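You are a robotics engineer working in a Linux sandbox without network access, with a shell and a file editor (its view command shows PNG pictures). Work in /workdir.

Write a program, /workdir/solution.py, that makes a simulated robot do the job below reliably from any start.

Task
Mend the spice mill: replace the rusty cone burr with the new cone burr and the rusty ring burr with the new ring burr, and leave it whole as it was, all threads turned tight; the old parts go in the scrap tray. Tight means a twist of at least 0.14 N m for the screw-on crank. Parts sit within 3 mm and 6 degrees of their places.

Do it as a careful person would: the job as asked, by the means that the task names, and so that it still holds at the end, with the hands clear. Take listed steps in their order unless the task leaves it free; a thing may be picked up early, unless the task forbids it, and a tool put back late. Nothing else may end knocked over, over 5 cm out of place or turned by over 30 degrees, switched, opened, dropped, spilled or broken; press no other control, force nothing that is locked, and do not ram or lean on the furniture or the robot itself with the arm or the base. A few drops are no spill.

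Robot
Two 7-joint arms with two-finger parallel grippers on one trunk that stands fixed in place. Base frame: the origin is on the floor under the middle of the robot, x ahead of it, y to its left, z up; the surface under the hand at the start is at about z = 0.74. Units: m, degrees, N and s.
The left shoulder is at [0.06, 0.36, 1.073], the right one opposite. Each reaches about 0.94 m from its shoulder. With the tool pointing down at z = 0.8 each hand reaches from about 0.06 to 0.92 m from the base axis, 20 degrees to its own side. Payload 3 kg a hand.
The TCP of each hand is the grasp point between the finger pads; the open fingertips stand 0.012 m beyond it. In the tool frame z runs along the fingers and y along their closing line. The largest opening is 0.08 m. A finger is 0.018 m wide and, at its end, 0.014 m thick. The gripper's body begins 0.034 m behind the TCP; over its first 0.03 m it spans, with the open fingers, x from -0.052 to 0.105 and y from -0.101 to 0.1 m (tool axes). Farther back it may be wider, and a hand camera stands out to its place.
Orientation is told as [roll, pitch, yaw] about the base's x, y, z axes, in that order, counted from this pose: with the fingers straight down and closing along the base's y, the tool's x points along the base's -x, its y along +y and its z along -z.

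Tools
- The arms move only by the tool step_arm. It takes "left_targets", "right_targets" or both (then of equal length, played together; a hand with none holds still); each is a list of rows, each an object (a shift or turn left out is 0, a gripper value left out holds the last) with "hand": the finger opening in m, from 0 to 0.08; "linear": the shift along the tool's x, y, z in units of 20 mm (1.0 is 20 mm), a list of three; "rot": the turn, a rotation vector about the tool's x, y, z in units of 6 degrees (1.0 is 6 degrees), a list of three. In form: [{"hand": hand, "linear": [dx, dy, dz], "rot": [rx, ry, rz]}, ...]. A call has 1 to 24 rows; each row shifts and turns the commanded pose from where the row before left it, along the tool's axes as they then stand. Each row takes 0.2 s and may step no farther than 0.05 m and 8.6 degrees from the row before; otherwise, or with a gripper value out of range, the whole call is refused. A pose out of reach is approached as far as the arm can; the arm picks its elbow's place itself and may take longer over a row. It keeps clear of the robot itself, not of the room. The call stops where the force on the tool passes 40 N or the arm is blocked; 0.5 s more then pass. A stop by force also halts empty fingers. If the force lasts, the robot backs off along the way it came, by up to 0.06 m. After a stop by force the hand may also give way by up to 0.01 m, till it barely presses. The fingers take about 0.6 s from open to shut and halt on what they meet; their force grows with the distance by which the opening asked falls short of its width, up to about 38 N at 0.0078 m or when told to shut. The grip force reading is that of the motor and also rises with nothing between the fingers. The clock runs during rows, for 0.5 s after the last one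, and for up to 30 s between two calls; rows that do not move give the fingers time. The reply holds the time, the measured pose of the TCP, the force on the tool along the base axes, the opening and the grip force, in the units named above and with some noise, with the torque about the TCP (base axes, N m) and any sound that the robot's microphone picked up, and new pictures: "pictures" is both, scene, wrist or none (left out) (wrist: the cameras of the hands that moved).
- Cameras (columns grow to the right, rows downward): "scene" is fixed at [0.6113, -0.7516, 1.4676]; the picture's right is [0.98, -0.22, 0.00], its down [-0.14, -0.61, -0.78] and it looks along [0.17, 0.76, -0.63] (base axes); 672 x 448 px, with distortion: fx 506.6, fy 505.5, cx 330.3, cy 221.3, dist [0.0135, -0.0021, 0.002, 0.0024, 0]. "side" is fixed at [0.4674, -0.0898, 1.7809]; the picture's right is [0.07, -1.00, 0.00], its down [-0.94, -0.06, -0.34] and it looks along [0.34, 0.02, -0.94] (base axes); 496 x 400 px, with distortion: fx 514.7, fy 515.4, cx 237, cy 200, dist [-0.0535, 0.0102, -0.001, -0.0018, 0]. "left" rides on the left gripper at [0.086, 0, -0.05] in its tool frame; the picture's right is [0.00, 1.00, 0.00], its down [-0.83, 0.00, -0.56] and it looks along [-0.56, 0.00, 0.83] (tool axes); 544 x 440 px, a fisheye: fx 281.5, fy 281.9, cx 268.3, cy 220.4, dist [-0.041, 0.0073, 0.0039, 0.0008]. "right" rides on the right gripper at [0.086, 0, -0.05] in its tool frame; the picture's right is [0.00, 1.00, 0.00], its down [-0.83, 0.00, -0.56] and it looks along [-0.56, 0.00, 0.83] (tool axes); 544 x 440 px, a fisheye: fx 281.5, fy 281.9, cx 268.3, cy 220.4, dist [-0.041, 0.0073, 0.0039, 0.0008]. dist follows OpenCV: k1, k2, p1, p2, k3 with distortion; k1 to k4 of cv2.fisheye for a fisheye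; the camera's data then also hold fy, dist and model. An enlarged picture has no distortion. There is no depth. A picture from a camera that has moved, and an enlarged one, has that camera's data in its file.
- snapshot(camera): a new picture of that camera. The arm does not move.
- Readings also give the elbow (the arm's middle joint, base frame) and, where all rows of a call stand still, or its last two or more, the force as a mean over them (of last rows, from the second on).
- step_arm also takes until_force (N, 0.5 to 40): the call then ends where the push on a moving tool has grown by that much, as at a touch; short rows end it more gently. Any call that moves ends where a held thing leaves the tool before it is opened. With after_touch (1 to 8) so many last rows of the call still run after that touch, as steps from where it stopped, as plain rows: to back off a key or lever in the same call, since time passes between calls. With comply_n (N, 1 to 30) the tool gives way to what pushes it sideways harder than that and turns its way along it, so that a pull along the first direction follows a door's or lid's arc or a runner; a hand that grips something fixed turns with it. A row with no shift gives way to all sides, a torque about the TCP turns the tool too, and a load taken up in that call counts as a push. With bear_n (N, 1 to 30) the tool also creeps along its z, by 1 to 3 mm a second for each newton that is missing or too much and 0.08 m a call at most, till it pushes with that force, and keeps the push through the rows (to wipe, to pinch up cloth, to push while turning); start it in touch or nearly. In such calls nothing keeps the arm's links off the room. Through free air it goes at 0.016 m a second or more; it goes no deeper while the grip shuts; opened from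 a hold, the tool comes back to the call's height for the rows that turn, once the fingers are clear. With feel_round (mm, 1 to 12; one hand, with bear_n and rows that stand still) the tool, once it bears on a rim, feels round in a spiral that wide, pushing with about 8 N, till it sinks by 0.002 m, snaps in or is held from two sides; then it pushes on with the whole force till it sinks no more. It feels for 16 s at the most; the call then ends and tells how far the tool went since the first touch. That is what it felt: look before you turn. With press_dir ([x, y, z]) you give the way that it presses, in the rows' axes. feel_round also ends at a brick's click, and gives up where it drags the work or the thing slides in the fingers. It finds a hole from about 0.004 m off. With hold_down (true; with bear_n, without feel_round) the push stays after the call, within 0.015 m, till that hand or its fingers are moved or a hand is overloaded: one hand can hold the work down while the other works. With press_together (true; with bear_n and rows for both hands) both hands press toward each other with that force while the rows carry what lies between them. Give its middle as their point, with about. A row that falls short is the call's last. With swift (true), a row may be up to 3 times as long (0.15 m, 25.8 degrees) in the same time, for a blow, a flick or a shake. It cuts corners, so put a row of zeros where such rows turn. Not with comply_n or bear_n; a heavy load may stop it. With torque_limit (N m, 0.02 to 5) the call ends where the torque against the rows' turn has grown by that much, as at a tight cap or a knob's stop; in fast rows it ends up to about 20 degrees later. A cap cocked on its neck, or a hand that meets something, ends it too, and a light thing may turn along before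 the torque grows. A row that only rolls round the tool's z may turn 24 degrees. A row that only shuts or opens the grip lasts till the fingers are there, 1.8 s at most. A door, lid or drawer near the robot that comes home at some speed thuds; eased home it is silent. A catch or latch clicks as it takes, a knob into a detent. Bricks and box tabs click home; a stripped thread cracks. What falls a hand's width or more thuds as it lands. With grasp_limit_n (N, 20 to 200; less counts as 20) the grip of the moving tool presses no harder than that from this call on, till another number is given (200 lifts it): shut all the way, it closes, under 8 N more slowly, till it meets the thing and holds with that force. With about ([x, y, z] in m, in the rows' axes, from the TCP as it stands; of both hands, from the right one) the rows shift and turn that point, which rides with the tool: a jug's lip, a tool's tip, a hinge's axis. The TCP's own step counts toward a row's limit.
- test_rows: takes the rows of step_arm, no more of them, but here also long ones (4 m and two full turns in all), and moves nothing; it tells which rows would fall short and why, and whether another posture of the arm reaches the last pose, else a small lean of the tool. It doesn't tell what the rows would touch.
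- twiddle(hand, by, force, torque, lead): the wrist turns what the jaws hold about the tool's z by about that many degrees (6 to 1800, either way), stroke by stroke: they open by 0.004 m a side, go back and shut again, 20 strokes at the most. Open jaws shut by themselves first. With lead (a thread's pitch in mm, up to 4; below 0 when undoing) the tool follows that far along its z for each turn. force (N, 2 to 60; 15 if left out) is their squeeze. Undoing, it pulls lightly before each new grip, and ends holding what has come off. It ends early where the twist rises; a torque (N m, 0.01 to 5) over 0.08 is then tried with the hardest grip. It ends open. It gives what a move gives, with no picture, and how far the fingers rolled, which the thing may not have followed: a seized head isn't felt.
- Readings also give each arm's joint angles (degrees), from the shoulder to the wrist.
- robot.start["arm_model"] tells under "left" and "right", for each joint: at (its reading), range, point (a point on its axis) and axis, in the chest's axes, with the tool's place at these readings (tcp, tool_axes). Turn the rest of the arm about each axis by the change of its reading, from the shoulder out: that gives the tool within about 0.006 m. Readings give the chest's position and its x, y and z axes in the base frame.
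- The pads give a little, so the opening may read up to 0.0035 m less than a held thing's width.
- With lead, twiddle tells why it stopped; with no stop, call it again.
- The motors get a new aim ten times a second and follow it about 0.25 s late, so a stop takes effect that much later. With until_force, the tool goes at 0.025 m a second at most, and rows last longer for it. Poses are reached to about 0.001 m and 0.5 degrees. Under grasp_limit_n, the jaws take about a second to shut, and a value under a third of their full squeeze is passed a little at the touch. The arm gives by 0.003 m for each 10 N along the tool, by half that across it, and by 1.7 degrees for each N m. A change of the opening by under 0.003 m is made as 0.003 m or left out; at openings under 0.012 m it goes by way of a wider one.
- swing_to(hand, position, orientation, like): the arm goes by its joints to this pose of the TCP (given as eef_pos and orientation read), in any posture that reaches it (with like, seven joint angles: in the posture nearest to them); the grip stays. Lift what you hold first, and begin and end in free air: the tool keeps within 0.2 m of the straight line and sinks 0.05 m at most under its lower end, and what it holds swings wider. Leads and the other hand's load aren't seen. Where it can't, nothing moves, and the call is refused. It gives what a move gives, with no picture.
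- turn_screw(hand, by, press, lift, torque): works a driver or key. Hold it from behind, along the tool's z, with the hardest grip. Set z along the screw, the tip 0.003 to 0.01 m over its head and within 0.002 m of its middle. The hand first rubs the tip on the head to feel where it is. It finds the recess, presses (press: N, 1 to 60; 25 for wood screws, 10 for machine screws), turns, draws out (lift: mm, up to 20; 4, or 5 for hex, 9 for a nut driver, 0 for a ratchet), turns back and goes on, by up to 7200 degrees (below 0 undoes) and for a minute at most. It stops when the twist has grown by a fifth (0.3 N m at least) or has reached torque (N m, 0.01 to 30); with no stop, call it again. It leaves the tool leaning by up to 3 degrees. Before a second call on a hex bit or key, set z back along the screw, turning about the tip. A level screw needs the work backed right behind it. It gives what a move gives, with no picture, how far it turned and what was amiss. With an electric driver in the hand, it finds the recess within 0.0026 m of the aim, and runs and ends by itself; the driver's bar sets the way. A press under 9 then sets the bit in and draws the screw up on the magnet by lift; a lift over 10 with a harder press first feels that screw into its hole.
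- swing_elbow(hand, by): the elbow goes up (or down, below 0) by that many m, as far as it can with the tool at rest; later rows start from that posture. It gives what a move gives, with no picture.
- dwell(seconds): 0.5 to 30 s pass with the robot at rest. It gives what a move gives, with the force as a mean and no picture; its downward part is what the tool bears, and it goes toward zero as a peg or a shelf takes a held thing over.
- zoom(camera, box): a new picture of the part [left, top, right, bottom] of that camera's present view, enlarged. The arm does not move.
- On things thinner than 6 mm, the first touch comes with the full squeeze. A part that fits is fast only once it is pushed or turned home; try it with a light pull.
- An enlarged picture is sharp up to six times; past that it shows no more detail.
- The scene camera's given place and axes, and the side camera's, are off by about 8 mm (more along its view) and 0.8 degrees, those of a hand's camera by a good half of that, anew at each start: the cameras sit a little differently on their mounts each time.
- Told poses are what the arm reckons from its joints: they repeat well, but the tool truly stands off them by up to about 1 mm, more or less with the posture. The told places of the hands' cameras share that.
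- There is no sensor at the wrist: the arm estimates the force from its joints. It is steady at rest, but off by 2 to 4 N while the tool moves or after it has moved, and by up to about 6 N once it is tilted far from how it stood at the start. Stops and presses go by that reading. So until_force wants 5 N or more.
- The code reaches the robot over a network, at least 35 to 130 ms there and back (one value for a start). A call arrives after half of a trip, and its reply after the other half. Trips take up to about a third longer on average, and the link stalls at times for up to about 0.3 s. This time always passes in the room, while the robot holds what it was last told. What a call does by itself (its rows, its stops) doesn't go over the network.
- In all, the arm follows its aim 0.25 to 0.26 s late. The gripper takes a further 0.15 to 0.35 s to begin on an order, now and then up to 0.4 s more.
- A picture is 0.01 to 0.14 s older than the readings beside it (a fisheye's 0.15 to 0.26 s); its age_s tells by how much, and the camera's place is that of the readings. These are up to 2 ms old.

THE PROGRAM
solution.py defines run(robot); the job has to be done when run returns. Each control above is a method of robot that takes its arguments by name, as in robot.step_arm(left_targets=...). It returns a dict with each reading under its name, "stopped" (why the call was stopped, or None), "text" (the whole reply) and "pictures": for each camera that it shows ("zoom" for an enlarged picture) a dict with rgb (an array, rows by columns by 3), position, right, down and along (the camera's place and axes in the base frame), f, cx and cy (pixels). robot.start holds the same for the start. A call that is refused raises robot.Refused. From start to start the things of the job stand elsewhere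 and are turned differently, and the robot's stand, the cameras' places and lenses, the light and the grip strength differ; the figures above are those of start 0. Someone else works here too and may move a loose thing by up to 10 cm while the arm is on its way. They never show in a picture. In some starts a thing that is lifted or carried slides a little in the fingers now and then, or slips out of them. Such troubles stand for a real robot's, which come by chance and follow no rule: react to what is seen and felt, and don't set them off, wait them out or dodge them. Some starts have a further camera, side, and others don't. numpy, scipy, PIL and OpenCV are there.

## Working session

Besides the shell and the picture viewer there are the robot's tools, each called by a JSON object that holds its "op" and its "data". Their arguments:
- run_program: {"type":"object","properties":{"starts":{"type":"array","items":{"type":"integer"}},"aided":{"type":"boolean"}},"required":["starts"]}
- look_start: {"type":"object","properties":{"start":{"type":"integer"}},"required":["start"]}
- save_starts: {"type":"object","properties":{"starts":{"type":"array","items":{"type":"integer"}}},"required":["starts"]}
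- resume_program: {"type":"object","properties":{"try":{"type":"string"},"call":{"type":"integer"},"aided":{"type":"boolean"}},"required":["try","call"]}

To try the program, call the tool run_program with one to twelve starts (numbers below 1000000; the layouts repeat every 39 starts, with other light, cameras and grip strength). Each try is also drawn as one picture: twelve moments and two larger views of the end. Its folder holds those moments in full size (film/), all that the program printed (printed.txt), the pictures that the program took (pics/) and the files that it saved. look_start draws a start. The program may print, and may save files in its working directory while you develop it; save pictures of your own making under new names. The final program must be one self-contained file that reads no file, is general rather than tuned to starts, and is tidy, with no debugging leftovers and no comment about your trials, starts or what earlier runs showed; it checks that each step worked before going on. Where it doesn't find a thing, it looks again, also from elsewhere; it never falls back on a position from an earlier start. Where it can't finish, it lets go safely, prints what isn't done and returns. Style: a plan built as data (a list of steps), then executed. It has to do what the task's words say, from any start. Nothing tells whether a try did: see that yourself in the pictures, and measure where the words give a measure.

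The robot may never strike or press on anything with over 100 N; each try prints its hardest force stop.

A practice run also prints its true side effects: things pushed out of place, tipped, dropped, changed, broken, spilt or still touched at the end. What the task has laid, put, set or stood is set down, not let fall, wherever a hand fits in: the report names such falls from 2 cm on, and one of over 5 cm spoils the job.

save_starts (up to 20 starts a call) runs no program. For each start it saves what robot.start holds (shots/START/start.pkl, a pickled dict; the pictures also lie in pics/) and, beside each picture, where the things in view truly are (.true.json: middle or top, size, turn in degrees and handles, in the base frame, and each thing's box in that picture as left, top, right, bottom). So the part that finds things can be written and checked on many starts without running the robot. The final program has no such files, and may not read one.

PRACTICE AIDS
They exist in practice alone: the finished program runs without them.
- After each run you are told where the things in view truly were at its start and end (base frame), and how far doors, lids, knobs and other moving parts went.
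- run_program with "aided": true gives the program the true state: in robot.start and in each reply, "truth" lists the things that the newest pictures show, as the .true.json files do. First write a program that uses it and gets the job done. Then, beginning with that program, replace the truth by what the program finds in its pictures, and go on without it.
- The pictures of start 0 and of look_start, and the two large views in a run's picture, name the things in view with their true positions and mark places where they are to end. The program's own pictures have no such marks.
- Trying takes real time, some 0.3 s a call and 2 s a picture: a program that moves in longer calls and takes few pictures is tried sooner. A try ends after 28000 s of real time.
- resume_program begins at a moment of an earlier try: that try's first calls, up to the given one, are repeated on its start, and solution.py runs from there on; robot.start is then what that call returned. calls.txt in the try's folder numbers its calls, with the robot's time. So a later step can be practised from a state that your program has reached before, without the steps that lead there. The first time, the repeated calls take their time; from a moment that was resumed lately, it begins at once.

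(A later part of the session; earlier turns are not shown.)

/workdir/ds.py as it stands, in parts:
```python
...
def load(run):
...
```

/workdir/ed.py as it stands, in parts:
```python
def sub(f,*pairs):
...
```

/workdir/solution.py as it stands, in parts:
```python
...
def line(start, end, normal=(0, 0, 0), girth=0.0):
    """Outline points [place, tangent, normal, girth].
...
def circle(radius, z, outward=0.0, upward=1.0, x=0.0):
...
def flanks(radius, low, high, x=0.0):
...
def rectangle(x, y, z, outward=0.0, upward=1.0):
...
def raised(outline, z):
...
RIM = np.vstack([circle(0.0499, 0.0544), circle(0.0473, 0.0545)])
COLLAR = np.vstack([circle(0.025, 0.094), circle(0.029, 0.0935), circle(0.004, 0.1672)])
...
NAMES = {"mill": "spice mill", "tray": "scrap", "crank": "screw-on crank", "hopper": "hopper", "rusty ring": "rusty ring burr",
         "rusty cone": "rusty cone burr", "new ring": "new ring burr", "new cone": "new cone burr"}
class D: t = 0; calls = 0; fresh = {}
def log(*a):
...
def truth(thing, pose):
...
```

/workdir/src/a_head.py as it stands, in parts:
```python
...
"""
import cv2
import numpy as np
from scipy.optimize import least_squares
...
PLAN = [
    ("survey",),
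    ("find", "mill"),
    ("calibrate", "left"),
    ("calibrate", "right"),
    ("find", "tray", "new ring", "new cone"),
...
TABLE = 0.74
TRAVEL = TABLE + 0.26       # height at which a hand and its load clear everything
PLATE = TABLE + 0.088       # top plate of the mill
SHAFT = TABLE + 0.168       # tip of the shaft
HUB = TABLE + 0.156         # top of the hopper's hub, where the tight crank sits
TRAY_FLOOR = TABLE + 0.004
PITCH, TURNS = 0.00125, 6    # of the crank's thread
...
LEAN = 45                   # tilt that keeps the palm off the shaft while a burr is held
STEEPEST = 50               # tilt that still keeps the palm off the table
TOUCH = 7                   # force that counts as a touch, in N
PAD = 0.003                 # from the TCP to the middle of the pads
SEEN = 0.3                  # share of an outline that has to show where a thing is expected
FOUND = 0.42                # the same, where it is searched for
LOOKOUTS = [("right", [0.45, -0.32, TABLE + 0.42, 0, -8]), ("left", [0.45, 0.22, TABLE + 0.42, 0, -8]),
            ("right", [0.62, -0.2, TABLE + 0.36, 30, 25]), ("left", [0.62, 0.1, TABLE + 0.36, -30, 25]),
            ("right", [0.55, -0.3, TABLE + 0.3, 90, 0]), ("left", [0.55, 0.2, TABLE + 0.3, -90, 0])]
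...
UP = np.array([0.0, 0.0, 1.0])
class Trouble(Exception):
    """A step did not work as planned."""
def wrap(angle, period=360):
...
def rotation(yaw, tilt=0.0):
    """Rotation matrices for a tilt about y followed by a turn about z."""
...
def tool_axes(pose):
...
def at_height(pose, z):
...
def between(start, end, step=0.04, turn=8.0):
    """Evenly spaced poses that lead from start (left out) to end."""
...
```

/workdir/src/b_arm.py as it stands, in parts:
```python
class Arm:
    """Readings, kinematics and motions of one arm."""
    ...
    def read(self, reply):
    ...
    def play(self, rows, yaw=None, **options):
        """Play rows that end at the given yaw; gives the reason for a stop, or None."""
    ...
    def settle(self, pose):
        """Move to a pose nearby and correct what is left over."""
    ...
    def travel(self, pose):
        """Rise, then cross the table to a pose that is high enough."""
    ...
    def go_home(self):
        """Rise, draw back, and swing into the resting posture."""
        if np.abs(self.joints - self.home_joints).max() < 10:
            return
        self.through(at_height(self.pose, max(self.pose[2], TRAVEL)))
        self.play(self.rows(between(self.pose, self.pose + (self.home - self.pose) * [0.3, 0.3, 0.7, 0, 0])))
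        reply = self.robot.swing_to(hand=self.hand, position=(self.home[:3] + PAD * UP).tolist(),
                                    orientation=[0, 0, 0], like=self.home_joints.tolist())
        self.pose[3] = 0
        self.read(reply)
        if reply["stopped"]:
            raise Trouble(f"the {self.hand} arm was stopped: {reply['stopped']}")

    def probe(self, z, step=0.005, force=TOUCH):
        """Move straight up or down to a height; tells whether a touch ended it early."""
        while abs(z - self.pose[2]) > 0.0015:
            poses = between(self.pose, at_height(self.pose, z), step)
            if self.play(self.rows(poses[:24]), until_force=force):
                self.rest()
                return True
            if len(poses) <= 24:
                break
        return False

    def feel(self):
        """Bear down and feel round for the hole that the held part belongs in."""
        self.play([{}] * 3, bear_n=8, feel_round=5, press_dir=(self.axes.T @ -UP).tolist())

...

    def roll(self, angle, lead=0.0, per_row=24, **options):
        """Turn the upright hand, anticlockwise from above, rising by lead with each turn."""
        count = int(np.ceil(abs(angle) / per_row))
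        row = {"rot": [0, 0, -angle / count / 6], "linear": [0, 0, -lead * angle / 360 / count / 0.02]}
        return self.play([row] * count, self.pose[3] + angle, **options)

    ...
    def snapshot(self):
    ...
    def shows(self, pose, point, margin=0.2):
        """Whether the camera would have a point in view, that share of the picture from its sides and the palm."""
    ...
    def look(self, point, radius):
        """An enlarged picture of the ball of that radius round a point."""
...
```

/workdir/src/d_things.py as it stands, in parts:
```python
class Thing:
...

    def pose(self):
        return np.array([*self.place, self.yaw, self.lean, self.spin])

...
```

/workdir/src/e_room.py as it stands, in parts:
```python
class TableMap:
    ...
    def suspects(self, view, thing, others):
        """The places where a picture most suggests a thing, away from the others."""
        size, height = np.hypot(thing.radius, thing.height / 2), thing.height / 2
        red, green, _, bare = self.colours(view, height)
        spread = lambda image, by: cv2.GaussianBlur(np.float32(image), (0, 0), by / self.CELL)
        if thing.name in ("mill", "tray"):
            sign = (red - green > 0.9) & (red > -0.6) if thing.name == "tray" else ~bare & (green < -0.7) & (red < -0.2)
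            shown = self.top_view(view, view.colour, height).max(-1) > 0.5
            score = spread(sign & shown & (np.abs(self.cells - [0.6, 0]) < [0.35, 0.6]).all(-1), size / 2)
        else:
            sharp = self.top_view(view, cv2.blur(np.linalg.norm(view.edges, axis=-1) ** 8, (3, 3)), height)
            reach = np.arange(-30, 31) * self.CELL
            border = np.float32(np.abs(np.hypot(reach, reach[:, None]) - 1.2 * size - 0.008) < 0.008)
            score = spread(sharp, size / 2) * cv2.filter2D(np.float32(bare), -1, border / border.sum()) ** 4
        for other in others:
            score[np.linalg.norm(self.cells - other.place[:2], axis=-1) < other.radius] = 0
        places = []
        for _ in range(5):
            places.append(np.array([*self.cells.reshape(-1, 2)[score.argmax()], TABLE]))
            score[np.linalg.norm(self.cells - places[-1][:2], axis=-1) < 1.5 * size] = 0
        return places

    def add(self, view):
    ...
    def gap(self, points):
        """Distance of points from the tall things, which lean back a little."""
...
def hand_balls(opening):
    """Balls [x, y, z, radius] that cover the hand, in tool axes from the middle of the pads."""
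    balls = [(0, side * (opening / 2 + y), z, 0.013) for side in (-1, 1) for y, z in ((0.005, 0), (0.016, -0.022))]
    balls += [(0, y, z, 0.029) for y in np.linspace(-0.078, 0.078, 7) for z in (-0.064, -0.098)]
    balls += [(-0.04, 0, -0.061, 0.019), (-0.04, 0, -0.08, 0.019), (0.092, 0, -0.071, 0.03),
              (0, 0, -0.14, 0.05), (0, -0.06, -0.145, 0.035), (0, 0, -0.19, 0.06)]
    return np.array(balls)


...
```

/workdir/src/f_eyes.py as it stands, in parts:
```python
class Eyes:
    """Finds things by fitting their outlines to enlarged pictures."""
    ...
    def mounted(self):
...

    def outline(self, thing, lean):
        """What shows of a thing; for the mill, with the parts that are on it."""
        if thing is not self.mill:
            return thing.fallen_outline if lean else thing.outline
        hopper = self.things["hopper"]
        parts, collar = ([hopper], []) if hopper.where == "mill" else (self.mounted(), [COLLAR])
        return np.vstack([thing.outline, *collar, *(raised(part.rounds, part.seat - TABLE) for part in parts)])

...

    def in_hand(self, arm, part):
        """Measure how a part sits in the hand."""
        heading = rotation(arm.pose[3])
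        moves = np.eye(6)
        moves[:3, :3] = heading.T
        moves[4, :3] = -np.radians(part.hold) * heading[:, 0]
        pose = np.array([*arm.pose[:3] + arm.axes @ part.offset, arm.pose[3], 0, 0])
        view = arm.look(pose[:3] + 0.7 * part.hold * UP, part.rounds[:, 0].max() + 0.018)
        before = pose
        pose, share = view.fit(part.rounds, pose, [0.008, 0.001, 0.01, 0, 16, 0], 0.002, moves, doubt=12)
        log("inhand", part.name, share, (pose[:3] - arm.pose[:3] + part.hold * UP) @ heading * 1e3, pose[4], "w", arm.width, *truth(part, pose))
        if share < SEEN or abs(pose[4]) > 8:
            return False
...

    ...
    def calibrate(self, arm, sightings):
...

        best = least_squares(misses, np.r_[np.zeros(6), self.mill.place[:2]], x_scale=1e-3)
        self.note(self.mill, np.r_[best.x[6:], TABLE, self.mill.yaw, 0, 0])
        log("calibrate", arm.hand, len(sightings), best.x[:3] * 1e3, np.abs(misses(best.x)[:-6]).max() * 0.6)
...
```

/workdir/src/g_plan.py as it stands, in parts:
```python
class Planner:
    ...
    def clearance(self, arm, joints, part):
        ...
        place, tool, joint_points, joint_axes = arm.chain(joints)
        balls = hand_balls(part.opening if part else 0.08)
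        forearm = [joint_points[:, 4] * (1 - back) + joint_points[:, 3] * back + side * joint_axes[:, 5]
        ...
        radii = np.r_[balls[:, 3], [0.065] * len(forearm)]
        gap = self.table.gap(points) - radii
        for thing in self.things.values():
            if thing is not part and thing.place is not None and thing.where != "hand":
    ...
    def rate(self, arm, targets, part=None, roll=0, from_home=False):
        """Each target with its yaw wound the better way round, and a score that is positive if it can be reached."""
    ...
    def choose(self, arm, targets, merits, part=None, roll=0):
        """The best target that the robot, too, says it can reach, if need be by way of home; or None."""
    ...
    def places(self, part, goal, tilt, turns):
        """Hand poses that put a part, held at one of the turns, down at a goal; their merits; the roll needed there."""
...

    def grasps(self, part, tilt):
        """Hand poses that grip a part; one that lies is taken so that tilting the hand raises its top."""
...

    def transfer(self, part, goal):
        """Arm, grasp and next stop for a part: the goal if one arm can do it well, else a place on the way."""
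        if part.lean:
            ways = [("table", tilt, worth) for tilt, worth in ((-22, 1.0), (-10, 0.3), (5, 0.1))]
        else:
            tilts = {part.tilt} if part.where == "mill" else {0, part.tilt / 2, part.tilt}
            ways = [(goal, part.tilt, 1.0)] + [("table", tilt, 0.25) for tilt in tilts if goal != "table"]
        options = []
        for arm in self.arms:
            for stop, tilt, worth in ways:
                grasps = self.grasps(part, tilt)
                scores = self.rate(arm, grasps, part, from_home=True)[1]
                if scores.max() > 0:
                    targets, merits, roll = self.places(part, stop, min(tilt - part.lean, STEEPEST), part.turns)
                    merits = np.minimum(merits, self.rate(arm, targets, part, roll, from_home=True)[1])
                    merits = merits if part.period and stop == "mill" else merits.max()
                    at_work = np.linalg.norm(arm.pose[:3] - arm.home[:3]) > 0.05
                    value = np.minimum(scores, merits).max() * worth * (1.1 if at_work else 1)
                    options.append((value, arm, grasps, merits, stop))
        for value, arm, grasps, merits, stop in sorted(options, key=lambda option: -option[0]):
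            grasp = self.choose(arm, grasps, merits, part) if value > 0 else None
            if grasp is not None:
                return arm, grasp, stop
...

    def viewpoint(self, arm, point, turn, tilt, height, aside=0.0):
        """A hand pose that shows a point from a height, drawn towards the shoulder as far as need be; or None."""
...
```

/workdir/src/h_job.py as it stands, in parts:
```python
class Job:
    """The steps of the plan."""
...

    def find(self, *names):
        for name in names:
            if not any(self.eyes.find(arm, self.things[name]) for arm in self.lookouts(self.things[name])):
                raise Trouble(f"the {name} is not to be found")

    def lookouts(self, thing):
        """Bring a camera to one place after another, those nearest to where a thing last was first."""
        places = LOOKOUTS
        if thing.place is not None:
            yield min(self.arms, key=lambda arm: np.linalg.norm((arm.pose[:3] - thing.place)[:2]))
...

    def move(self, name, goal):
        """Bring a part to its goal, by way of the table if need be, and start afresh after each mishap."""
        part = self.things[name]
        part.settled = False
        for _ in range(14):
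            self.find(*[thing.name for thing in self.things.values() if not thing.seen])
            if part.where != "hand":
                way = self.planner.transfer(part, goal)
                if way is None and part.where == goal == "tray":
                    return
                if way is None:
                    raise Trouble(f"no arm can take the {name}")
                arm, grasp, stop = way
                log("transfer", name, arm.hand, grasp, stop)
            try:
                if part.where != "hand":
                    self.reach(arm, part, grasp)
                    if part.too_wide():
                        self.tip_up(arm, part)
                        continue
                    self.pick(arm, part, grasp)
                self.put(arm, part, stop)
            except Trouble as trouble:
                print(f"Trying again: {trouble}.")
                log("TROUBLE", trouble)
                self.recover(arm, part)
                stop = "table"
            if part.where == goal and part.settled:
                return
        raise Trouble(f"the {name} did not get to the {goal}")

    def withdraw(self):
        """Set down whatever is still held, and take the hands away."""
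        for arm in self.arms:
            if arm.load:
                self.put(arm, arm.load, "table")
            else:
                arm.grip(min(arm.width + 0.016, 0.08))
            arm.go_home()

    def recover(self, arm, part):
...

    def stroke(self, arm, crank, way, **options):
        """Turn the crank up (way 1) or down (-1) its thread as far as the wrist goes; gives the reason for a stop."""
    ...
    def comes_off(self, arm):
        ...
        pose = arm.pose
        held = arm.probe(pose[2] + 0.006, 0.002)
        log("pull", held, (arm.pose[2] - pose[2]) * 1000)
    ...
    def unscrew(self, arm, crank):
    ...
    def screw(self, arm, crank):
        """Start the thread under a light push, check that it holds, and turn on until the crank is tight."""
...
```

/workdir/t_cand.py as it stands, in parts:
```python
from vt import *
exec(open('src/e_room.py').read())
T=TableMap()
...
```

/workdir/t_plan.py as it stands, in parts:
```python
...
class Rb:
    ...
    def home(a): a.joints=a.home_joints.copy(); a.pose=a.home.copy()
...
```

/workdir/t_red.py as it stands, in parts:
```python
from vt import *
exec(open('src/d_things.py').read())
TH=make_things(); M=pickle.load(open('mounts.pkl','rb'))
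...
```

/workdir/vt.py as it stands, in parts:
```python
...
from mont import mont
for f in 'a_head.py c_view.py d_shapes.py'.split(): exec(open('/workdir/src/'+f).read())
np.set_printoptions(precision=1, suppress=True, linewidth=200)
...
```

```bash
cd /workdir; for s in 6 13 14 15 16; do echo == $s; sed -n '/DROP/,$p' runs/027_start$s/log.txt | grep -v -E "find .* \[0\.[0-3][0-9]*(, 0\.[0-3][0-9]*)*\] " | cut -c1-190 | tail -22; done; echo == 17;  grep -A3 -E "DROP|STOP" runs/027_start17/log.txt | grep -v TROUBLE | cut -c1-170; grep -E "find.*(rusty|new|crank|hopper)" runs/027_start17/log.txt | grep -v -E "find .* \[0\.[0-3][0-9]*(, 0\.[0-3][0-9]*)*\] " | cut -c1-190
```

```text
== 6
[211 #127] DROP crank [ 0.732 -0.42   0.787  0.2   -0.2  ]
[211 #127] TROUBLE dropped
[216 #132] find crank table [ 0.758 -0.42   0.74 ] [0.26, 0.4, 0.64] [   0.728   -0.409    0.754 -132.104  -90.      90.   ] truth [0.764, -0.414, 0.753] 90 -40.0
== 13
[213 #131] DROP crank [  0.562  -0.194   1.    111.6    -0.2  ]
[213 #131] TROUBLE dropped
[217 #136] find crank table [ 0.594 -0.156  0.74 ] [0.26, 0.46, 0.35] [  0.58   -0.164   0.754  94.877 -90.    -90.   ] truth [0.613, -0.179, 0.753] 90 -172.0
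[217 #136] transfer crank right [  0.581  -0.182   0.754  94.877 -22.   ] table
[228 #139] sight crank 0.41 [-0.093  0.14   0.    -0.641  0.     0.   ] truth [0.613, -0.179, 0.753] 90 -172.0
[232 #143] sight crank 0.48 [ 0.408 -0.765  0.     1.779  0.     0.   ] truth [0.613, -0.179, 0.753] 90 -172.0
[241 #149] STOP step_arm stopped in row 5 (right hand): the held thing left the tool; the commanded pose is now the
[241 #149] TROUBLE the right arm was stopped: stopped in row 5 (right hand): the held thing left the tool; the commanded pose is now the measured one
[310 #165] find crank table [ 0.53  -0.248  0.74 ] [0.63] [  0.528  -0.218   0.74  264.228   0.      0.   ] err [0.947 0.066 0.   ] tilt 0
== 14
[307 #183] TROUBLE dropped
[311 #193] find rusty ring table [ 0.806 -0.156  0.74 ] [0.6] [ 0.789 -0.175  0.74   0.     0.     0.   ] truth [0.732, 0.493, 0.756] 175 47.0
[311 #193] red rusty ring -0.01
[311 #194] find rusty ring table [ 0.766 -0.172  0.74 ] [0.61] [ 0.789 -0.175  0.74   0.     0.     0.   ] truth [0.732, 0.493, 0.756] 175 47.0
[311 #194] red rusty ring -0.01
[311 #195] find rusty ring table [ 0.798 -0.196  0.74 ] [0.6] [ 0.789 -0.175  0.74   0.     0.     0.   ] truth [0.732, 0.493, 0.756] 175 47.0
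[311 #195] red rusty ring -0.02
[358 #201] find rusty ring table [0.771 0.03  0.828] [0.2, 0.25, 0.58] [  0.801   0.084   0.851  50.13  -90.      0.   ] truth [0.732, 0.493, 0.756] 175 47.0
[358 #201] red rusty ring 0.07
[358 #204] find rusty ring table [ 0.914 -0.16   0.74 ] [0.06, 0.1, 0.51] [  0.907  -0.126   0.763  40.291 -90.      0.   ] truth [0.732, 0.493, 0.756] 175 47.0
[358 #204] red rusty ring -0.15
[414 #211] find rusty ring table [0.738 0.496 0.74 ] [0.44, 0.71] [   0.737    0.496    0.764    0.    -180.       0.   ] truth [0.732, 0.493, 0.756] 175 47.0
[414 #211] red rusty ring 0.75
[414 #211] transfer rusty ring left [  0.737   0.496   0.755   0.    -22.   ] table
[436 #214] sight rusty ring 0.74 [ 0.432  0.808  0.    -5.337  0.     0.   ] truth [0.732, 0.493, 0.756] 175 47.0
[440 #217] sight rusty ring 0.71 [ -1.244   0.173   0.    -26.26    0.      0.   ] truth [0.732, 0.493, 0.756] 175 47.0
[452 #224] put rusty ring table [ 0.485  0.385  0.762  0.    50.   ]
[467 #231] touch True -0.28
[470 #234] sight rusty ring 0.16 [0.226 0.117 0.    0.    0.    0.   ] truth [0.481, 0.381, 0.763] 90 90.0
[470 #234] TROUBLE the rusty ring is not where it was
[478 #241] find rusty ring table [0.478 0.384 0.74 ] [0.16, 0.17, 0.43] [  0.495   0.38    0.763  -0.683 -90.      0.   ] truth [0.481, 0.381, 0.763] 90 90.0
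[478 #241] red rusty ring 0.7
== 15
[363 #221] DROP rusty cone [  0.575   0.147   1.    -96.5    45.2  ]
[363 #221] TROUBLE dropped
[367 #228] find rusty cone table [0.798 0.212 0.74 ] [0.14, 0.49] [  0.839   0.212   0.754  91.664 -98.      0.   ] truth [0.572, 0.041, 0.751] 99 -175.0
[367 #228] red rusty cone 0.15
[388 #232] find rusty cone table [0.574 0.052 0.74 ] [0.19, 0.64] [  0.573   0.061   0.754  89.506 -98.      0.   ] truth [0.572, 0.041, 0.751] 99 -175.0
[388 #232] red rusty cone 0.59
== 16
[271 #161] DROP hopper [  0.591  -0.131   1.001 -25.5     0.   ]
[271 #161] TROUBLE dropped
[275 #169] find hopper table [ 0.71  -0.272  0.74 ] [0.12, 0.49] [  0.749  -0.248   0.764  39.161 -67.      0.   ] truth [0.725, -0.266, 0.778] 67 -53.0
[275 #169] transfer hopper right [ 0.7   -0.287  0.827 39.161  0.   ] table
[295 #172] sight hopper 0.48 [ 1.08  -0.056  0.    -2.759  0.     0.   ] truth [0.725, -0.266, 0.778] 67 -53.0
[300 #176] sight hopper 0.52 [ 3.607 -2.507  0.    -4.093  0.     0.   ] truth [0.725, -0.266, 0.778] 67 -53.0
[311 #183] find hopper table [ 0.778 -0.252  0.74 ] [0.19, 0.42] [  0.815  -0.211   0.764  27.181 -67.      0.   ] truth [0.786, -0.22, 0.778] 67 -59.0
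[311 #183] transfer hopper right [ 0.759 -0.239  0.827 27.181  0.   ] table
[319 #186] sight hopper 0.48 [-3.997  9.877  0.    10.269  0.     0.   ] truth [0.786, -0.22, 0.778] 67 -59.0
[322 #189] sight hopper 0.5 [-0.412  2.212  0.     2.1    0.     0.   ] truth [0.786, -0.22, 0.778] 67 -59.0
[337 #199] find hopper table [ 0.842 -0.208  0.74 ] [0.18, 0.4] [  0.876  -0.166   0.764  30.151 -67.      0.   ] truth [0.848, -0.178, 0.778] 67 -56.0
[372 #211] find hopper table [ 0.662 -0.096  0.74 ] [0.09, 0.4] [  0.703  -0.065   0.764 171.011 -67.      0.   ] truth [0.848, -0.178, 0.778] 67 -56.0
[418 #233] find hopper table [ 0.474 -0.076  0.74 ] [0.21, 0.49] [   0.448   -0.076    0.764 -129.194  -67.       0.   ] truth [0.848, -0.178, 0.778] 67 -56.0
== 17
[201 #123] DROP crank [ 0.521 -0.35   0.81   0.2    0.1  ]
[206 #128] find crank table [ 0.546 -0.36   0.74 ] [0.29, 0.46, 0.61] [  0.524  -0.337   0.754 204.84  -90.     90.   ] truth [0.555, -0.356, 0.753] 90 -63.0
[206 #128] transfer crank right [  0.54   -0.33    0.754 204.84  -22.   ] table
--
[289 #169] DROP hopper [ 0.52  -0.315  1.001  0.1    0.1  ]
[292 #174] find hopper table [ 0.53 -0.3   0.74] [0.84] [ 0.532 -0.3    0.74  -3.167  0.     0.   ] err [1.031 0.177 0.   ] tilt 0
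[292 #174] transfer hopper right [ 0.532 -0.3    0.795 -3.167  0.   ] table
--
[369 #221] DROP rusty ring [ 0.725  0.189  0.999 79.8   45.1  ]
[373 #226] find rusty ring tray [0.726 0.171 0.744] [0.72] [0.749 0.175 0.744 0.    0.    0.   ] err [-2.093 -0.561  0.   ] tilt 0
[373 #226] red rusty ring 0.64
--
[456 #276] DROP rusty cone [  0.528   0.31    1.065 -50.6    16.1  ]
[459 #281] find rusty cone table [0.478 0.024 0.74 ] [0.18, 0.34] [   0.49     0.067    0.754 -175.958  -98.       0.   ] truth [0.709, 0.146, 0.755] 99 -81.0
[466 #284] find rusty cone tray [0.724 0.169 0.744] [0.2, 0.5] [  0.687   0.146   0.758 182.907 -98.      0.   ] truth [0.709, 0.146, 0.755] 99 -81.0
--
[503 #302] DROP new cone [  0.794  -0.245   0.851 -80.3    45.1  ]
[508 #307] find new cone table [ 0.794 -0.244  0.74 ] [0.63] [ 0.794 -0.245  0.74   0.     0.     0.   ] err [ 0.197 -0.232  0.   ] tilt 0
[508 #307] red new cone 0.04
--
[525 #320] STOP step_arm stopped in row 4 (right hand): the held thing left the tool; the commanded pose is now the
[530 #325] find new cone table [ 0.826 -0.248  0.74 ] [0.16, 0.47] [  0.813  -0.248   0.754 171.255 -98.      0.   ] truth [0.833, -0.251, 0.751] 99 82.0
[530 #325] red new cone 0.01
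--
[647 #382] STOP step_arm stopped in row 11 (left hand): the held thing left the tool; the commanded pose is now the
[647 #382] HEARD heard: thud
[651 #387] find new cone table [ 0.402 -0.156  0.74 ] [0.15, 0.5] [  0.414  -0.159   0.754   3.985 -98.      0.   ] truth [0.394, -0.161, 0.751] 99 94.0
[67 #47] find new ring table [ 0.726 -0.392  0.74 ] [0.63] [ 0.728 -0.391  0.74   0.     0.     0.   ] err [ 1.834 -0.139  0.   ] tilt 0
[67 #49] find new cone table [ 0.802 -0.244  0.74 ] [0.52] [ 0.796 -0.245  0.74   0.     0.     0.   ] err [1.907 0.066 0.   ] tilt 0
[206 #128] find crank table [ 0.546 -0.36   0.74 ] [0.29, 0.46, 0.61] [  0.524  -0.337   0.754 204.84  -90.     90.   ] truth [0.555, -0.356, 0.753] 90 -63.0
[292 #174] find hopper table [ 0.53 -0.3   0.74] [0.84] [ 0.532 -0.3    0.74  -3.167  0.     0.   ] err [1.031 0.177 0.   ] tilt 0
[373 #226] find rusty ring tray [0.726 0.171 0.744] [0.72] [0.749 0.175 0.744 0.    0.    0.   ] err [-2.093 -0.561  0.   ] tilt 0
[466 #284] find rusty cone tray [0.724 0.169 0.744] [0.2, 0.5] [  0.687   0.146   0.758 182.907 -98.      0.   ] truth [0.709, 0.146, 0.755] 99 -81.0
[508 #307] find new cone table [ 0.794 -0.244  0.74 ] [0.63] [ 0.794 -0.245  0.74   0.     0.     0.   ] err [ 0.197 -0.232  0.   ] tilt 0
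[530 #325] find new cone table [ 0.826 -0.248  0.74 ] [0.16, 0.47] [  0.813  -0.248   0.754 171.255 -98.      0.   ] truth [0.833, -0.251, 0.751] 99 82.0
[590 #362] find new cone tray [0.724 0.169 0.744] [0.25, 0.59] [   0.689    0.144    0.758 -177.837  -98.       0.   ] truth [0.478, -0.209, 0.751] 99 -170.0
[617 #365] find new cone table [ 0.478 -0.22   0.74 ] [0.15, 0.5] [  0.483  -0.229   0.754 -79.927 -98.      0.   ] truth [0.478, -0.209, 0.751] 99 -170.0
[651 #387] find new cone table [ 0.402 -0.156  0.74 ] [0.15, 0.5] [  0.414  -0.159   0.754   3.985 -98.      0.   ] truth [0.394, -0.161, 0.751] 99 94.0
```

```bash
cd /workdir && cat t_plan.py | head -40; cat > pk.py <<'E'
import sys,glob,os
def pic_at(run,n):
    # n-th call not counting test_rows -> picture file
    k=0
    for l in open(f'runs/{run}/calls.txt'):
        w=l.split()
        if len(w)<4 or not w[0].isdigit(): continue
        if w[3]!='test_rows': k+=1
        if k==n: return glob.glob(f'runs/{run}/pics/{int(w[0]):03d}_*.png')
if __name__=='__main__': print(pic_at(sys.argv[1],int(sys.argv[2])))
E
python3 pk.py 027_start6 132; head -12 runs/027_start6/calls.txt; ls runs/027_start6/pics | grep png | tr '\n' ' '; grep -c zoom runs/027_start6/calls.txt
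```

```text
import json,glob,sys,time
exec(open('/workdir/solution.py').read())
class Rb:
    def test_rows(s,**k): return {}
for s in [int(a) for a in sys.argv[1:]]:
    rb=Rb(); rb.start=pickle.load(open(f'/workdir/shots/{s}/start.pkl','rb'))
    D.truth={}
    for f in glob.glob(f'shots/{s}/pics/*.true.json'): D.truth.update({t['name']:t for t in json.load(open(f))['things']})
    job=Job(rb)
    for a in job.arms: job.table.add(a.first_view)
    for n,t in job.things.items():
        t.place,t.yaw=tpose(n); t.built=t.yaw-job.mill.yaw
    def home(a): a.joints=a.home_joints.copy(); a.pose=a.home.copy()
    Arm.go_home=home
    for a in job.arms: home(a)
    out=[]; t0=time.time()
    for _,name,goal in PLAN[3:]:
        part=job.things[name]
        for k in range(3):
            try: arm,grasp,stop=job.planner.transfer(part,goal)
            except Trouble as e: out.append('FAIL '+name); break
            g=job.planner.rate(arm,grasp[None],part)[1][0]
            T,M,roll=job.planner.places(part,stop,grasp[4],[grasp[3]-part.yaw]); T,S=job.planner.rate(arm,T,part,roll); S=np.minimum(S,M); i=S.argmax()
            part.yaw=T[i,3]-(grasp[3]-part.yaw); part.place=T[i,:3]-part.hold*UP; part.where=stop
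            out.append(f"{name[:1]+name.split()[-1][:2]}:{arm.hand[0].upper()} {g:.1f}/{S[i]:.1f}"+(f"@{part.place[0]:.2f},{part.place[1]:.2f}" if stop=='table' else ''))
            if stop==goal: break
        if name=='crank' and goal=='table': out.append(''.join(a.hand[0]+''.join('-' if job.planner.viewpoint(a,job.mill.place*[1,1,0]+[0,0,0.8885],*v) is None else '+' for v in CALIBRATION_VIEWS) for a in job.arms))
    print(s,' | '.join(out),f'{time.time()-t0:.0f}s',flush=True)
[]
1 1.9 s step_arm
2 3.7 s step_arm
3 3.7 s snapshot
4 3.9 s snapshot
5 4.0 s snapshot
6 4.1 s zoom
7 7.0 s step_arm
8 8.0 s step_arm
9 9.1 s swing_to
10 9.2 s test_rows
11 12.2 s step_arm
12 12.2 s zoom
000_left.png 000_right.png 000_scene.png 000_side.png 003_right.png 004_left.png 005_right.png 006_zoom.png 014_zoom.png 017_zoom.png 021_zoom.png 024_zoom.png 028_zoom.png 031_zoom.png 032_zoom.png 033_zoom.png 035_zoom.png 042_zoom.png 046_zoom.png 049_zoom.png 053_zoom.png 056_zoom.png 060_zoom.png 061_zoom.png 062_zoom.png 063_zoom.png 067_right.png 068_zoom.png 069_right.png 070_zoom.png 071_right.png 072_zoom.png 073_zoom.png 078_zoom.png 082_zoom.png 167_zoom.png 174_right.png 175_zoom.png 27
```

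```bash
cd /workdir && cp -r src src_v1_bak && python3 - <<'E'
from ed import sub
import re
sub('a_head.py',("import cv2\n","from collections import namedtuple\n\nimport cv2\n"),
("STEEPEST = 50               # tilt that still keeps the palm off the table\n","TILTS = (-28, 50)           # tilts that keep camera and palm off the table\n"),
("FOUND = 0.42                # the same, where it is searched for\n","FOUND = 0.42                # the same, where it is searched for\nSURE = 0.6                  # the same, to look no further\n"))
open('src/d_things.py','w').write('''

# height of the pads along the part; opening; yaws from the part's and tilts of the hand;
# whether tilting the hand up (1) or down (-1) rights the part; how good a way it is
Grip = namedtuple("Grip", "height opening turns tilts righting worth")
# a way to rest on a surface: height of the foot, tilt of the axis along the yaw, turn about the axis
Rest = namedtuple("Rest", "rise lean spin outline grips")
ALL_ROUND = np.arange(15, 360, 30)


class Thing:
    """Something on the table; place is the middle of its foot."""

    def __init__(self, name, where, rounds, details=(), fallen=(), **measures):
        self.name, self.where, self.seen, self.doubts = name, where, where == "mill", []
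        self.place, self.yaw, self.rounds = None, 0.0, np.vstack(rounds)
        self.__dict__.update(measures)
        grips = [Grip(self.hold, self.opening, self.turns, [self.tilt], 0, 0.25),
                 Grip(self.hold, self.opening, self.turns if name == "hopper" else ALL_ROUND, [0, 22], 0, 0.15)
                 ] if "hold" in measures else []
        self.rest = Rest(0, 0, 0, np.vstack([*rounds, *details]), grips)
        self.rests = [self.rest, *fallen]

    def fallen(self):
        return self.rest.lean != 0

    def pose(self):
        return np.array([*self.place, self.yaw, self.rest.lean, self.rest.spin])

    def point(self, height):
        """The point of its axis that far from its foot."""
        return self.place + rotation(self.yaw, self.rest.lean) @ UP * height

    def grasps(self, grip):
        """The hand poses of a grip, with the fingertips clear of what it rests on."""
        point = self.point(grip.height)
        point[2] = max(point[2], self.place[2] - self.rest.rise + 0.0145)
        return np.array([[*point, self.yaw + turn, tilt] for turn in grip.turns for tilt in grip.tilts])

    def blocks(self):
        """Blocks (middle, yaw, half sizes, corner radius, top) that cover it."""
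        if self.name == "mill":
            return [(self.place, self.yaw, 0.066, 0.008, TABLE + 0.05), (self.place, self.yaw, 0.06, 0.003, PLATE),
                    (self.place, 0, 0, 0.005, SHAFT)]
        if self.name == "tray":
            walls = (((0.078, 0), (0, 0.058)), ((0, 0.058), (0.078, 0)))
            return [(self.place + side * rotation(self.yaw) @ [*middle, 0], self.yaw, half, 0.002, TABLE + 0.018)
                    for middle, half in walls for side in (-1, 1)]
        return [(self.place, 0, 0, self.radius, self.place[2] + self.height)]


def lying_grips(hold, opening, middle):
    """Grips that stand a lying part up, and one that only brings it into the open."""
    return [Grip(hold, opening, [0], [-22], 1, 1), Grip(hold, opening, [180], [48], -1, 0.9),
            Grip(hold, opening, [0], [-10], 1, 0.3), Grip(hold, opening, [180], [35], -1, 0.3),
            Grip(middle, 0.066, np.arange(0, 360, 30), [0, 25, 45], 0, 0.1)]


def make_things():
    """period: turn after which it looks the same (0 if round); seat: height of the foot on the mill;
    entry: how far above that the part meets the mill; hold, opening, turns, tilt: the grip that mounts it."""
    burr = dict(seat=PLATE, period=0, tilt=LEAN, turns=np.arange(0, 360, 10))
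    rounds = [circle(0.0188, 0.0238), circle(0.0218, 0.024), circle(0.023, 0.0228, 0.7),
              circle(0.0158, 0, -1, 0.3), circle(0.023, 0.001, 1, 0)]
    outline = np.vstack([*rounds, circle(0.0158, 0, 0, -1), circle(0.0225, 0, 0, -1), flanks(0.023, 0, 0.024)])
    ring = dict(burr, rounds=rounds, core=circle(0.021, 0.02), radius=0.023, height=0.024, entry=0.02, hold=0.022,
                width=0.0455, opening=0.07,
                fallen=[Rest(0.024, -180, 0, outline, [Grip(0, 0.07, ALL_ROUND, [-22], 1, 1),
                                                       Grip(0, 0.07, ALL_ROUND, [0, 25, 45], 0, 0.1)]),
                        Rest(0.023, -90, 0, outline, lying_grips(0.02, 0.07, 0.012))])
    rounds = [circle(0.0086, 0.042, 0.2), circle(0.0046, 0.042), circle(0.0146, 0.0002, 1, 0.2)]
    outline = np.vstack([*rounds, circle(0.0146, 0, 0, -1), circle(0.0046, 0, 0, -1), flanks(0.0135, 0, 0.008),
                         flanks(0.011, 0.008, 0.018), flanks(0.0086, 0.022, 0.042)])
    cone = dict(burr, rounds=rounds, core=circle(0.0066, 0.038), radius=0.0145, height=0.042, entry=0.08, hold=0.037,
                width=0.0164, opening=0.045, fallen=[Rest(0.0145, -98, 0, outline, lying_grips(0.034, 0.045, 0.021))])
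    rounds = [circle(0.0134, 0.022), circle(0.0038, 0.022), circle(0.014, 0.0005, 1, 0)]
    details = [circle(0.0105, 0.034, x=0.0635), *(line([0.015, y, 0.0025], [0.052, y, 0.0025]) for y in (-0.0067, 0.0067))]
    outline = np.vstack([*rounds, *details, flanks(0.0137, 0, 0.022), flanks(0.0112, 0.018, 0.034, x=0.0635)])
    crank = dict(rounds=rounds, details=details, radius=0.078, height=0.038, period=360, seat=HUB, entry=0.005,
                 hold=0.018, width=0.0272, opening=0.044, tilt=0, turns=np.array([75, 105, 255, 285]), wound=TURNS,
                 fallen=[Rest(0.014, -90, spin, outline, lying_grips(0.018, 0.046, 0.012)) for spin in (-90, 90)])
    details = [line([0.012 * x, y, 0.0565], [0.046 * x, y, 0.0565]) for x in (-1, 1) for y in (-0.006, 0.006)]
    outline = np.vstack([circle(0.0499, 0.0544, 1, 0.6), circle(0.0265, 0, 1, -0.3), flanks(0.0265, 0, 0.017)])
    hopper = dict(rounds=[RIM, circle(0.011, 0.062), circle(0.0046, 0.062)], details=details, radius=0.051, height=0.062,
                  period=180, seat=PLATE + 0.006, entry=0.03, hold=0.055, width=0.0217, opening=0.038, tilt=0,
                  turns=np.array([0, 180]),
                  fallen=[Rest(0.0244, -67, 0, outline, [Grip(0.055, 0.044, [180], [45, 55, 65], -1, 1),
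                                                         Grip(0.009, 0.076, [0], [35, 48], 0, 0.1)])])
    things = [
        Thing("mill", "table", [rectangle(0.062, 0.062, 0.0855), rectangle(0.068, 0.068, 0.004, 1, -0.15)],
              radius=0.075, height=0.15, period=90),
        Thing("tray", "table", [rectangle(0.08, 0.06, 0.025)], radius=0.09, height=0.025, period=180),
        Thing("crank", "mill", **crank), Thing("hopper", "mill", **hopper),
        Thing("rusty ring", "mill", **ring), Thing("rusty cone", "mill", **cone),
        Thing("new ring", "table", **ring), Thing("new cone", "table", **cone),
    ]
    return {thing.name: thing for thing in things}
''')
# eyes
s=open('src/f_eyes.py').read()
a=s.index('    def outline(self, thing, lean):'); b=s.index('    def in_hand(')
s=s[:a]+'''    def outline(self, thing, rest):
        """What shows of a thing; for the mill, with the parts that are on it."""
        if thing is not self.mill:
            return rest.outline
        hopper = self.things["hopper"]
        parts, collar = ([hopper], []) if hopper.where == "mill" else (self.mounted(), [COLLAR])
        return np.vstack([rest.outline, *collar, *(raised(part.rounds, part.seat - TABLE) for part in parts)])

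    def fit(self, view, thing, rest, place, reach, turn=180):
        """The best pose of a thing within reach of a place and within a turn of its yaw, and its share."""
        step = np.clip(thing.radius / 14, 0.002, 0.005 if thing.name in ("mill", "tray") else 0.003)
        depth = 0 if view.arm.mount.any() else step
        turn = turn if rest.lean % 180 else 0 if rest.lean else thing.period / 2
        pose = np.array([*place, thing.yaw, rest.lean, rest.spin])
        return view.fit(self.outline(thing, rest), pose, [reach, reach, depth, turn, 0, 0], step)

    def mistaken(self, view, thing, pose):
        """Whether what was taken for a burr has the colour of its rusty or new twin."""
        if thing.period:
            return False
        redness = view.redness(pose[:3] + thing.core[:, :3] @ rotation(*pose[3:5]).T)
        log("red", thing.name, redness)
        return redness < 0.2 if thing.name.startswith("rusty") else redness > 0.33

    def note(self, thing, pose):
        thing.place, thing.yaw, thing.seen = pose[:3], pose[3], True
        if thing is self.mill:
            thing.place = at_height(thing.place, TABLE)
            for part in self.mounted():
                part.place = at_height(thing.place, part.seat if part.place is None else part.place[2])

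    def sight(self, arm, thing):
        """Measure a thing where it is expected; gives how far off it is."""
        before = thing.place
        size = np.hypot(thing.radius, thing.height / 2)
        view = arm.look(thing.point(0.6 * thing.height), size + 0.015)
        pose, share = self.fit(view, thing, thing.rest, before, 0.1 if thing.name in ("mill", "tray") else 0.015, 30)
        log("sight", thing.name, share, (pose - thing.pose()) * [1e3, 1e3, 1e3, 1, 1, 1], *truth(thing, pose))
        if share < SEEN:
            (self.mill if thing.where == "mill" else thing).seen = thing.seen = False
            raise Trouble(f"the {thing.name} is not where it was")
        self.note(thing, pose)
        return np.linalg.norm(thing.place - before)

    def spots(self, arm, thing):
        """Where in the camera's view a thing may be: place, reach, what it would be on, and how it might rest."""
        others = [other for other in self.things.values() if other is not thing and other.seen and other.where == "table"]
        lost = thing.place is not None and len(thing.rests) > 1
        spots = [(place, 0.04, "table", thing.rests if lost else thing.rests[:1])
                 for place in self.table.suspects(arm.snapshot(), thing, others)]
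        if lost:
            spots += [(at_height(self.mill.place, thing.seat), 0.003, "mill", thing.rests[:1]),
                      (at_height(self.mill.place, PLATE), 0.055, "table", thing.rests),
                      (at_height(self.things["tray"].place, TRAY_FLOOR), 0.065, "tray", thing.rests)]
            spots.sort(key=lambda spot: max(np.linalg.norm((spot[0] - thing.place)[:2]), 0.02) - 0.1 * spot[0][2])
        return [spot for spot in spots if arm.shows(arm.pose, spot[0], 0.12)]

    def find(self, arm, thing):
        """Search what the camera shows for a thing, passing over faint likenesses that have misled before."""
        best, found = FOUND, None
        for place, reach, where, rests in self.spots(arm, thing):
            if best > SURE:
                break
            view = arm.look(place + thing.height / 2 * UP, np.hypot(thing.radius, thing.height / 2) + reach)
            for rest in rests:
                pose, share = self.fit(view, thing, rest, place + rest.rise * UP, reach)
                if share > 0.35: log("find", thing.name, where, place, share, pose, *truth(thing, pose))
                doubted = share < SURE and any(np.linalg.norm(pose[:3] - doubt) < 0.02 for doubt in thing.doubts)
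                if share > best and not doubted and not self.mistaken(view, thing, pose):
                    best, found = share, (where, rest, pose)
        if found:
            thing.where, thing.rest, pose = found
            self.note(thing, pose)
        return bool(found)

'''+s[b:]
s=s.replace('''        before = pose
        pose, share = view.fit(part.rounds''','''        pose, share = view.fit(part.rounds''').replace("np.r_[best.x[6:], TABLE, self.mill.yaw, 0, 0]","np.r_[best.x[6:], TABLE, self.mill.yaw]")
open('src/f_eyes.py','w').write(s)
# planner
s=open('src/g_plan.py').read()
a=s.index('    def grasps(self, part, tilt):'); b=s.index('    def viewpoint(')
s=s[:a]+'''    def transfer(self, part, goal):
        """Arm, grip, hand pose and next stop for a part: the goal if one arm can do it well, else the table."""
        grips = part.rest.grips[:1] if part.where == "mill" else part.rest.grips
        ways = [(grip, "table") for grip in grips] + [(grips[0]._replace(worth=1), goal)] * (not part.fallen())
        options = []
        for arm in self.arms:
            at_work = np.linalg.norm(arm.pose[:3] - arm.home[:3]) > 0.05
            for grip, stop in ways:
                scores, merits = self.rate(arm, part.grasps(grip), part, from_home=True)[1], 1.0
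                if stop != "table" and scores.max() > 0:
                    targets, merits, roll = self.places(part, stop, part.tilt, part.turns)
                    merits = np.minimum(merits, self.rate(arm, targets, part, roll, from_home=True)[1])
                    merits = merits if part.period and stop == "mill" else merits.max()
                value = np.minimum(scores, merits).max() * grip.worth * (1.1 if at_work else 1)
                options.append((value, arm, grip, merits, stop))
        for value, arm, grip, merits, stop in sorted(options, key=lambda option: -option[0]):
            grasp = self.choose(arm, part.grasps(grip), merits, part) if value > 0 else None
            if grasp is not None:
                return arm, grip, grasp, stop
        raise Trouble(f"no arm can take the {part.name}")

'''+s[b:]
open('src/g_plan.py','w').write(s)
sub('g_plan.py',("balls = hand_balls(part.opening if part else 0.08)","balls = hand_balls(0.08 if part is None else 0.066 if part.fallen() else part.opening)"),
("""        gap = self.table.gap(points) - radii
""","""        gap = np.where(points[..., 2] - radii < TABLE, -1, self.table.gap(points) - radii)
"""))
sub('e_room.py',("z, 0.013) for side","z, 0.012) for side"),("< other.radius] = 0","< other.radius + 0.015] = 0"))
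# arm
s=open('src/b_arm.py').read()
a=s.index('    def probe('); b=s.index('    def feel(')
s=s[:a]+'''    def probe(self, pose, step=0.005, force=TOUCH):
        """Move slowly to a pose; tells whether a touch ended it early."""
        while np.linalg.norm(pose[:3] - self.pose[:3]) > 0.0015:
            poses = between(self.pose, pose, step)
            if self.play(self.rows(poses[:24]), until_force=force):
                self.rest()
                return True
            if len(poses) <= 24:
                break
        return False

    def rise(self):
        self.through(at_height(self.pose, max(self.pose[2], TRAVEL)))

'''+s[b:]
s=s.replace("""        self.through(at_height(self.pose, max(self.pose[2], TRAVEL)))
        self.play(self.rows(between""","""        self.rise()
        self.play(self.rows(between""").replace('''    def roll(self, angle''','''    def let_go(self):
        self.load = None
        self.grip(min(self.width + 0.018, 0.08))

    def roll(self, angle''')
open('src/b_arm.py','w').write(s)
# job
s=open('src/h_job.py').read()
a=s.index('    def find(self, *names):'); b=s.index('    def lookouts(')
s=s[:a]+'''    def find(self, *names):
        for name in names:
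            thing = self.things[name]
            while not any(self.eyes.find(arm, thing) for arm in self.lookouts(thing)):
                if not thing.doubts:
                    raise Trouble(f"the {name} is not to be found")
                thing.doubts = []

'''+s[b:]
a=s.index('    def move(self, name, goal):'); b=s.index('    def stroke(')
s=s[:a]+'''    def move(self, name, goal):
        """Bring a part to its goal, by way of the table if need be, and start afresh after each mishap."""
        part, arm = self.things[name], None
        for _ in range(16):
            self.find(*[thing.name for thing in self.things.values() if not thing.seen])
            try:
                stop = "table"
                if part.where != "hand":
                    arm, grip, grasp, stop = self.planner.transfer(part, goal)
                    log("transfer", name, arm.hand, grasp, grip.righting, grip.worth, stop)
                    self.pick(arm, part, grip, grasp)
                if self.put(arm, part, stop) and stop == goal:
                    return
            except Trouble as trouble:
                print(f"Trying again: {trouble}.")
                log("TROUBLE", trouble)
                self.recover(arm, part)
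                if part.where == goal == "tray" and part.doubts:
                    self.find(name)
                    if part.where == goal:
                        return
        raise Trouble(f"the {name} did not get to the {goal}")

    def withdraw(self):
        """Set down whatever is still held, and take the hands away."""
        for arm in self.arms:
            if arm.load:
                self.put(arm, arm.load, "table")
            arm.let_go()
            arm.go_home()

    def recover(self, arm, part):
        """After a mishap: rise with the part if it is still held, else with open fingers and look for it."""
        if arm:
            arm.rest()
            if arm.load and not part.held_by(arm):
                part.where, part.place = "table", at_height(arm.pose[:3], TABLE)
            if part.where != "hand":
                arm.let_go()
            arm.rise()
        if part.where in ("table", "tray"):
            part.doubts.append(part.place)
            part.seen = False

    def check_grip(self, arm, part):
        if not part.held_by(arm):
            raise Trouble(f"the {part.name} is not in the {arm.hand} hand")

    def pick(self, arm, part, grip, grasp):
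        """Correct the grasp by sight on the way down, grip, free the part if it is on the mill, and lift it."""
        turn = grasp[3] - part.yaw
        back = -tool_axes(grasp)[:, 2] if part.fallen() else UP
        arm.travel(at_height(grasp, TRAVEL))
        arm.grip(grip.opening)
        for thing, away in (self.mill if part.where == "mill" else part, 0.045), (part, 0.025):
            if self.eyes.sight(arm, thing) > 0.012:
                raise Trouble(f"the {thing.name} has been moved")
            grasp[:3] = part.grasps(grip)[0, :3]
            grasp[3] += wrap(part.yaw + turn - grasp[3], part.period or 360)
            arm.settle(grasp + [*away * back, 0, 0])
        if arm.probe(grasp):
            raise Trouble(f"the hand met something on its way to the {part.name}")
        arm.settle(grasp)
        arm.grip(0)
        self.check_grip(arm, part)
        part.turn, part.offset, part.doubts = turn, tool_axes(grasp).T @ (part.place - grasp[:3]), []
        part.upright = np.clip(grasp[4] - grip.righting * part.rest.lean, *TILTS)
        if (part.name, part.where) == ("crank", "mill"):
            self.unscrew(arm, part)
        if part.where == "mill":
            if arm.probe(at_height(arm.pose, part.seat + part.hold + part.entry + 0.006), force=2 * TOUCH):
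                raise Trouble(f"the {part.name} does not come off")
        part.where, arm.load = "hand", part
        arm.rise()
        self.check_grip(arm, part)

    def put(self, arm, part, goal):
        """Carry the part to its goal, set it down and let go; tells whether it is seen to sit right."""
        targets, merits, roll = self.planner.places(part, goal, part.upright, [part.turn])
        target = self.planner.choose(arm, targets, merits, part, roll)
        log("put", part.name, goal, target)
        if target is None:
            raise Trouble(f"the {arm.hand} arm cannot put the {part.name} down")
        spot = target[:3] - part.hold * UP
        arm.travel(at_height(target, TRAVEL))
        self.check_grip(arm, part)
        if goal != "table":
            before = self.things[goal].place
            if self.eyes.sight(arm, self.things[goal]) > 0.012:
                raise Trouble(f"the {goal} has been moved")
            spot += self.things[goal].place - before
        if part.fallen():
            arm.through(at_height(target, TABLE + 0.09))
            arm.probe(at_height(target, TABLE + 0.0135), 0.003)
        else:
            self.lower(arm, part, goal, spot, target)
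        part.where, part.place, part.yaw, arm.load = goal, spot, arm.pose[3] - part.turn, None
        if (part.name, goal) == ("crank", "mill"):
            self.screw(arm, part)
        arm.let_go()
        arm.through(at_height(arm.pose, arm.pose[2] + 0.045))
        part.seen = not part.fallen()
        off = self.eyes.sight(arm, part) if part.seen else 0
        askew = wrap(part.yaw - self.mill.yaw - part.built, 180) if part.name == "hopper" else 0
        log("settled", off * 1e3, askew)
        arm.rise()
        return part.seen and (goal != "mill" or (off < 0.004 and abs(askew) < 4))

    def lower(self, arm, part, goal, spot, target):
        """Bring the foot of the held part down on a spot, by sight and then by touch."""
        for above in (0.02, 0.006):
            if not self.eyes.in_hand(arm, part) and goal == "mill":
                raise Trouble(f"the {part.name} sits askew in the hand")
            target[:3] = spot - tool_axes(target) @ part.offset
            arm.settle(at_height(target, min(target[2] + above + (part.entry if goal == "mill" else 0.01), TRAVEL)))
            self.check_grip(arm, part)
        rest = target[2]
        touched = arm.probe(at_height(target, rest - (0.005 if goal == "mill" else 0.012)), 0.003)
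        log("touch", touched, (arm.pose[2] - rest) * 1000)
        if goal == "mill" and arm.pose[2] > rest + 0.002:
            arm.feel()
            log("feel", (arm.pose[2] - rest) * 1000, (arm.pose - target)[:2] * 1000)
        self.check_grip(arm, part)
        if abs(arm.pose[2] - rest) > (0.003 if goal == "mill" else 0.012):
            raise Trouble(f"the {part.name} does not go down on the {goal}")

'''+s[b:]
s=s.replace("held = arm.probe(pose[2] + 0.006, 0.002)","held = arm.probe(at_height(pose, pose[2] + 0.006), 0.002)")
open('src/h_job.py','w').write(s)
sub('d_things.py',("""    def pose(self):""","""    def held_by(self, arm):
        return abs(arm.width - self.width) < 0.003 or (self.fallen() and 0.008 < arm.width < 0.062)

    def pose(self):"""))
E
cat > src/dev_lab.py <<'E'
import pickle
LAB = ['new cone', 'new ring', 'crank', 'hopper'] * 3
PLAN[7:-1] = [("lab", name) for name in LAB]
def lab(self, name):
    D.want = name; log('=====', name)
    try: self.move(name, 'table'); log('LAB ok', name); print('ok', end=' ')
    except Trouble as t:
        log('LAB failed', name, t); print('FAILED', name, t); th = self.things[name]; th.seen = True; th.where = 'gone'; D.gone.add(name)
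def lab2(self, name):
    if name not in D.gone: lab(self, name)
Job.lab = lab2; D.want = None; D.gone = set(); D.shots = []
_print = print
def print(*a, **k):
    if not str(a[0]).startswith('Trying'): _print(*a, **k)
_through = Arm.through
def through(self, *ends):
    if not hasattr(D, 'rng'): D.rng = np.random.default_rng(int(abs(self.first_view.rgb.astype(int).sum())) % 100000 + SEED)
    far = np.linalg.norm((ends[-1] - self.pose)[:3]) > 0.08
    if self.load and far and D.want == self.load.name and D.rng.random() < 0.6:
        poses = [self.pose]
        for end in ends: poses += between(poses[-1], end, 0.025, 6)
        poses = poses[1:]
        k = int(D.rng.integers(1, min(len(poses), 20)))
        rows = self.rows((poses + poses[-1:] * 3)[:k + 3]); rows[k]['hand'] = self.width + 0.008
        self.play(rows); self.grip(0); D.want = None
        log('DROP', self.load.name, self.pose)
        raise Trouble('dropped')
    return _through(self, *ends)
Arm.through = through
_fit = Eyes.fit
def fit(self, view, thing, rest, place, reach, turn=180):
    pose, share = _fit(self, view, thing, rest, place, reach, turn)
    t = D.fresh.get(NAMES[thing.name])
    if len(thing.rests) > 1 and thing.place is not None and getattr(D, 'lastview', None) is not view and (reach > 0.02 or thing.fallen()):
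        D.lastview = view
        with open('shots.pkl', 'ab') as f:
            pickle.dump(dict(name=thing.name, png=cv2.imencode('.jpg', view.rgb, [1, 97])[1], mount=view.arm.mount, place=place - rest.rise * UP, reach=reach, truth=t, calls=D.calls,
                pic=dict(position=view.told_place, right=view.told_axes[:, 0], down=view.told_axes[:, 1], along=view.told_axes[:, 2], f=view.focal[0], cx=view.centre[0], cy=view.centre[1])), f)
    return pose, share
Eyes.fit = fit
SEED = 0
E
./mk dev_lab.py; python3 -m pyflakes solution.py 2>&1 | head
```

```text
1183 ../solution.py
python3.13: No module named pyflakes
```

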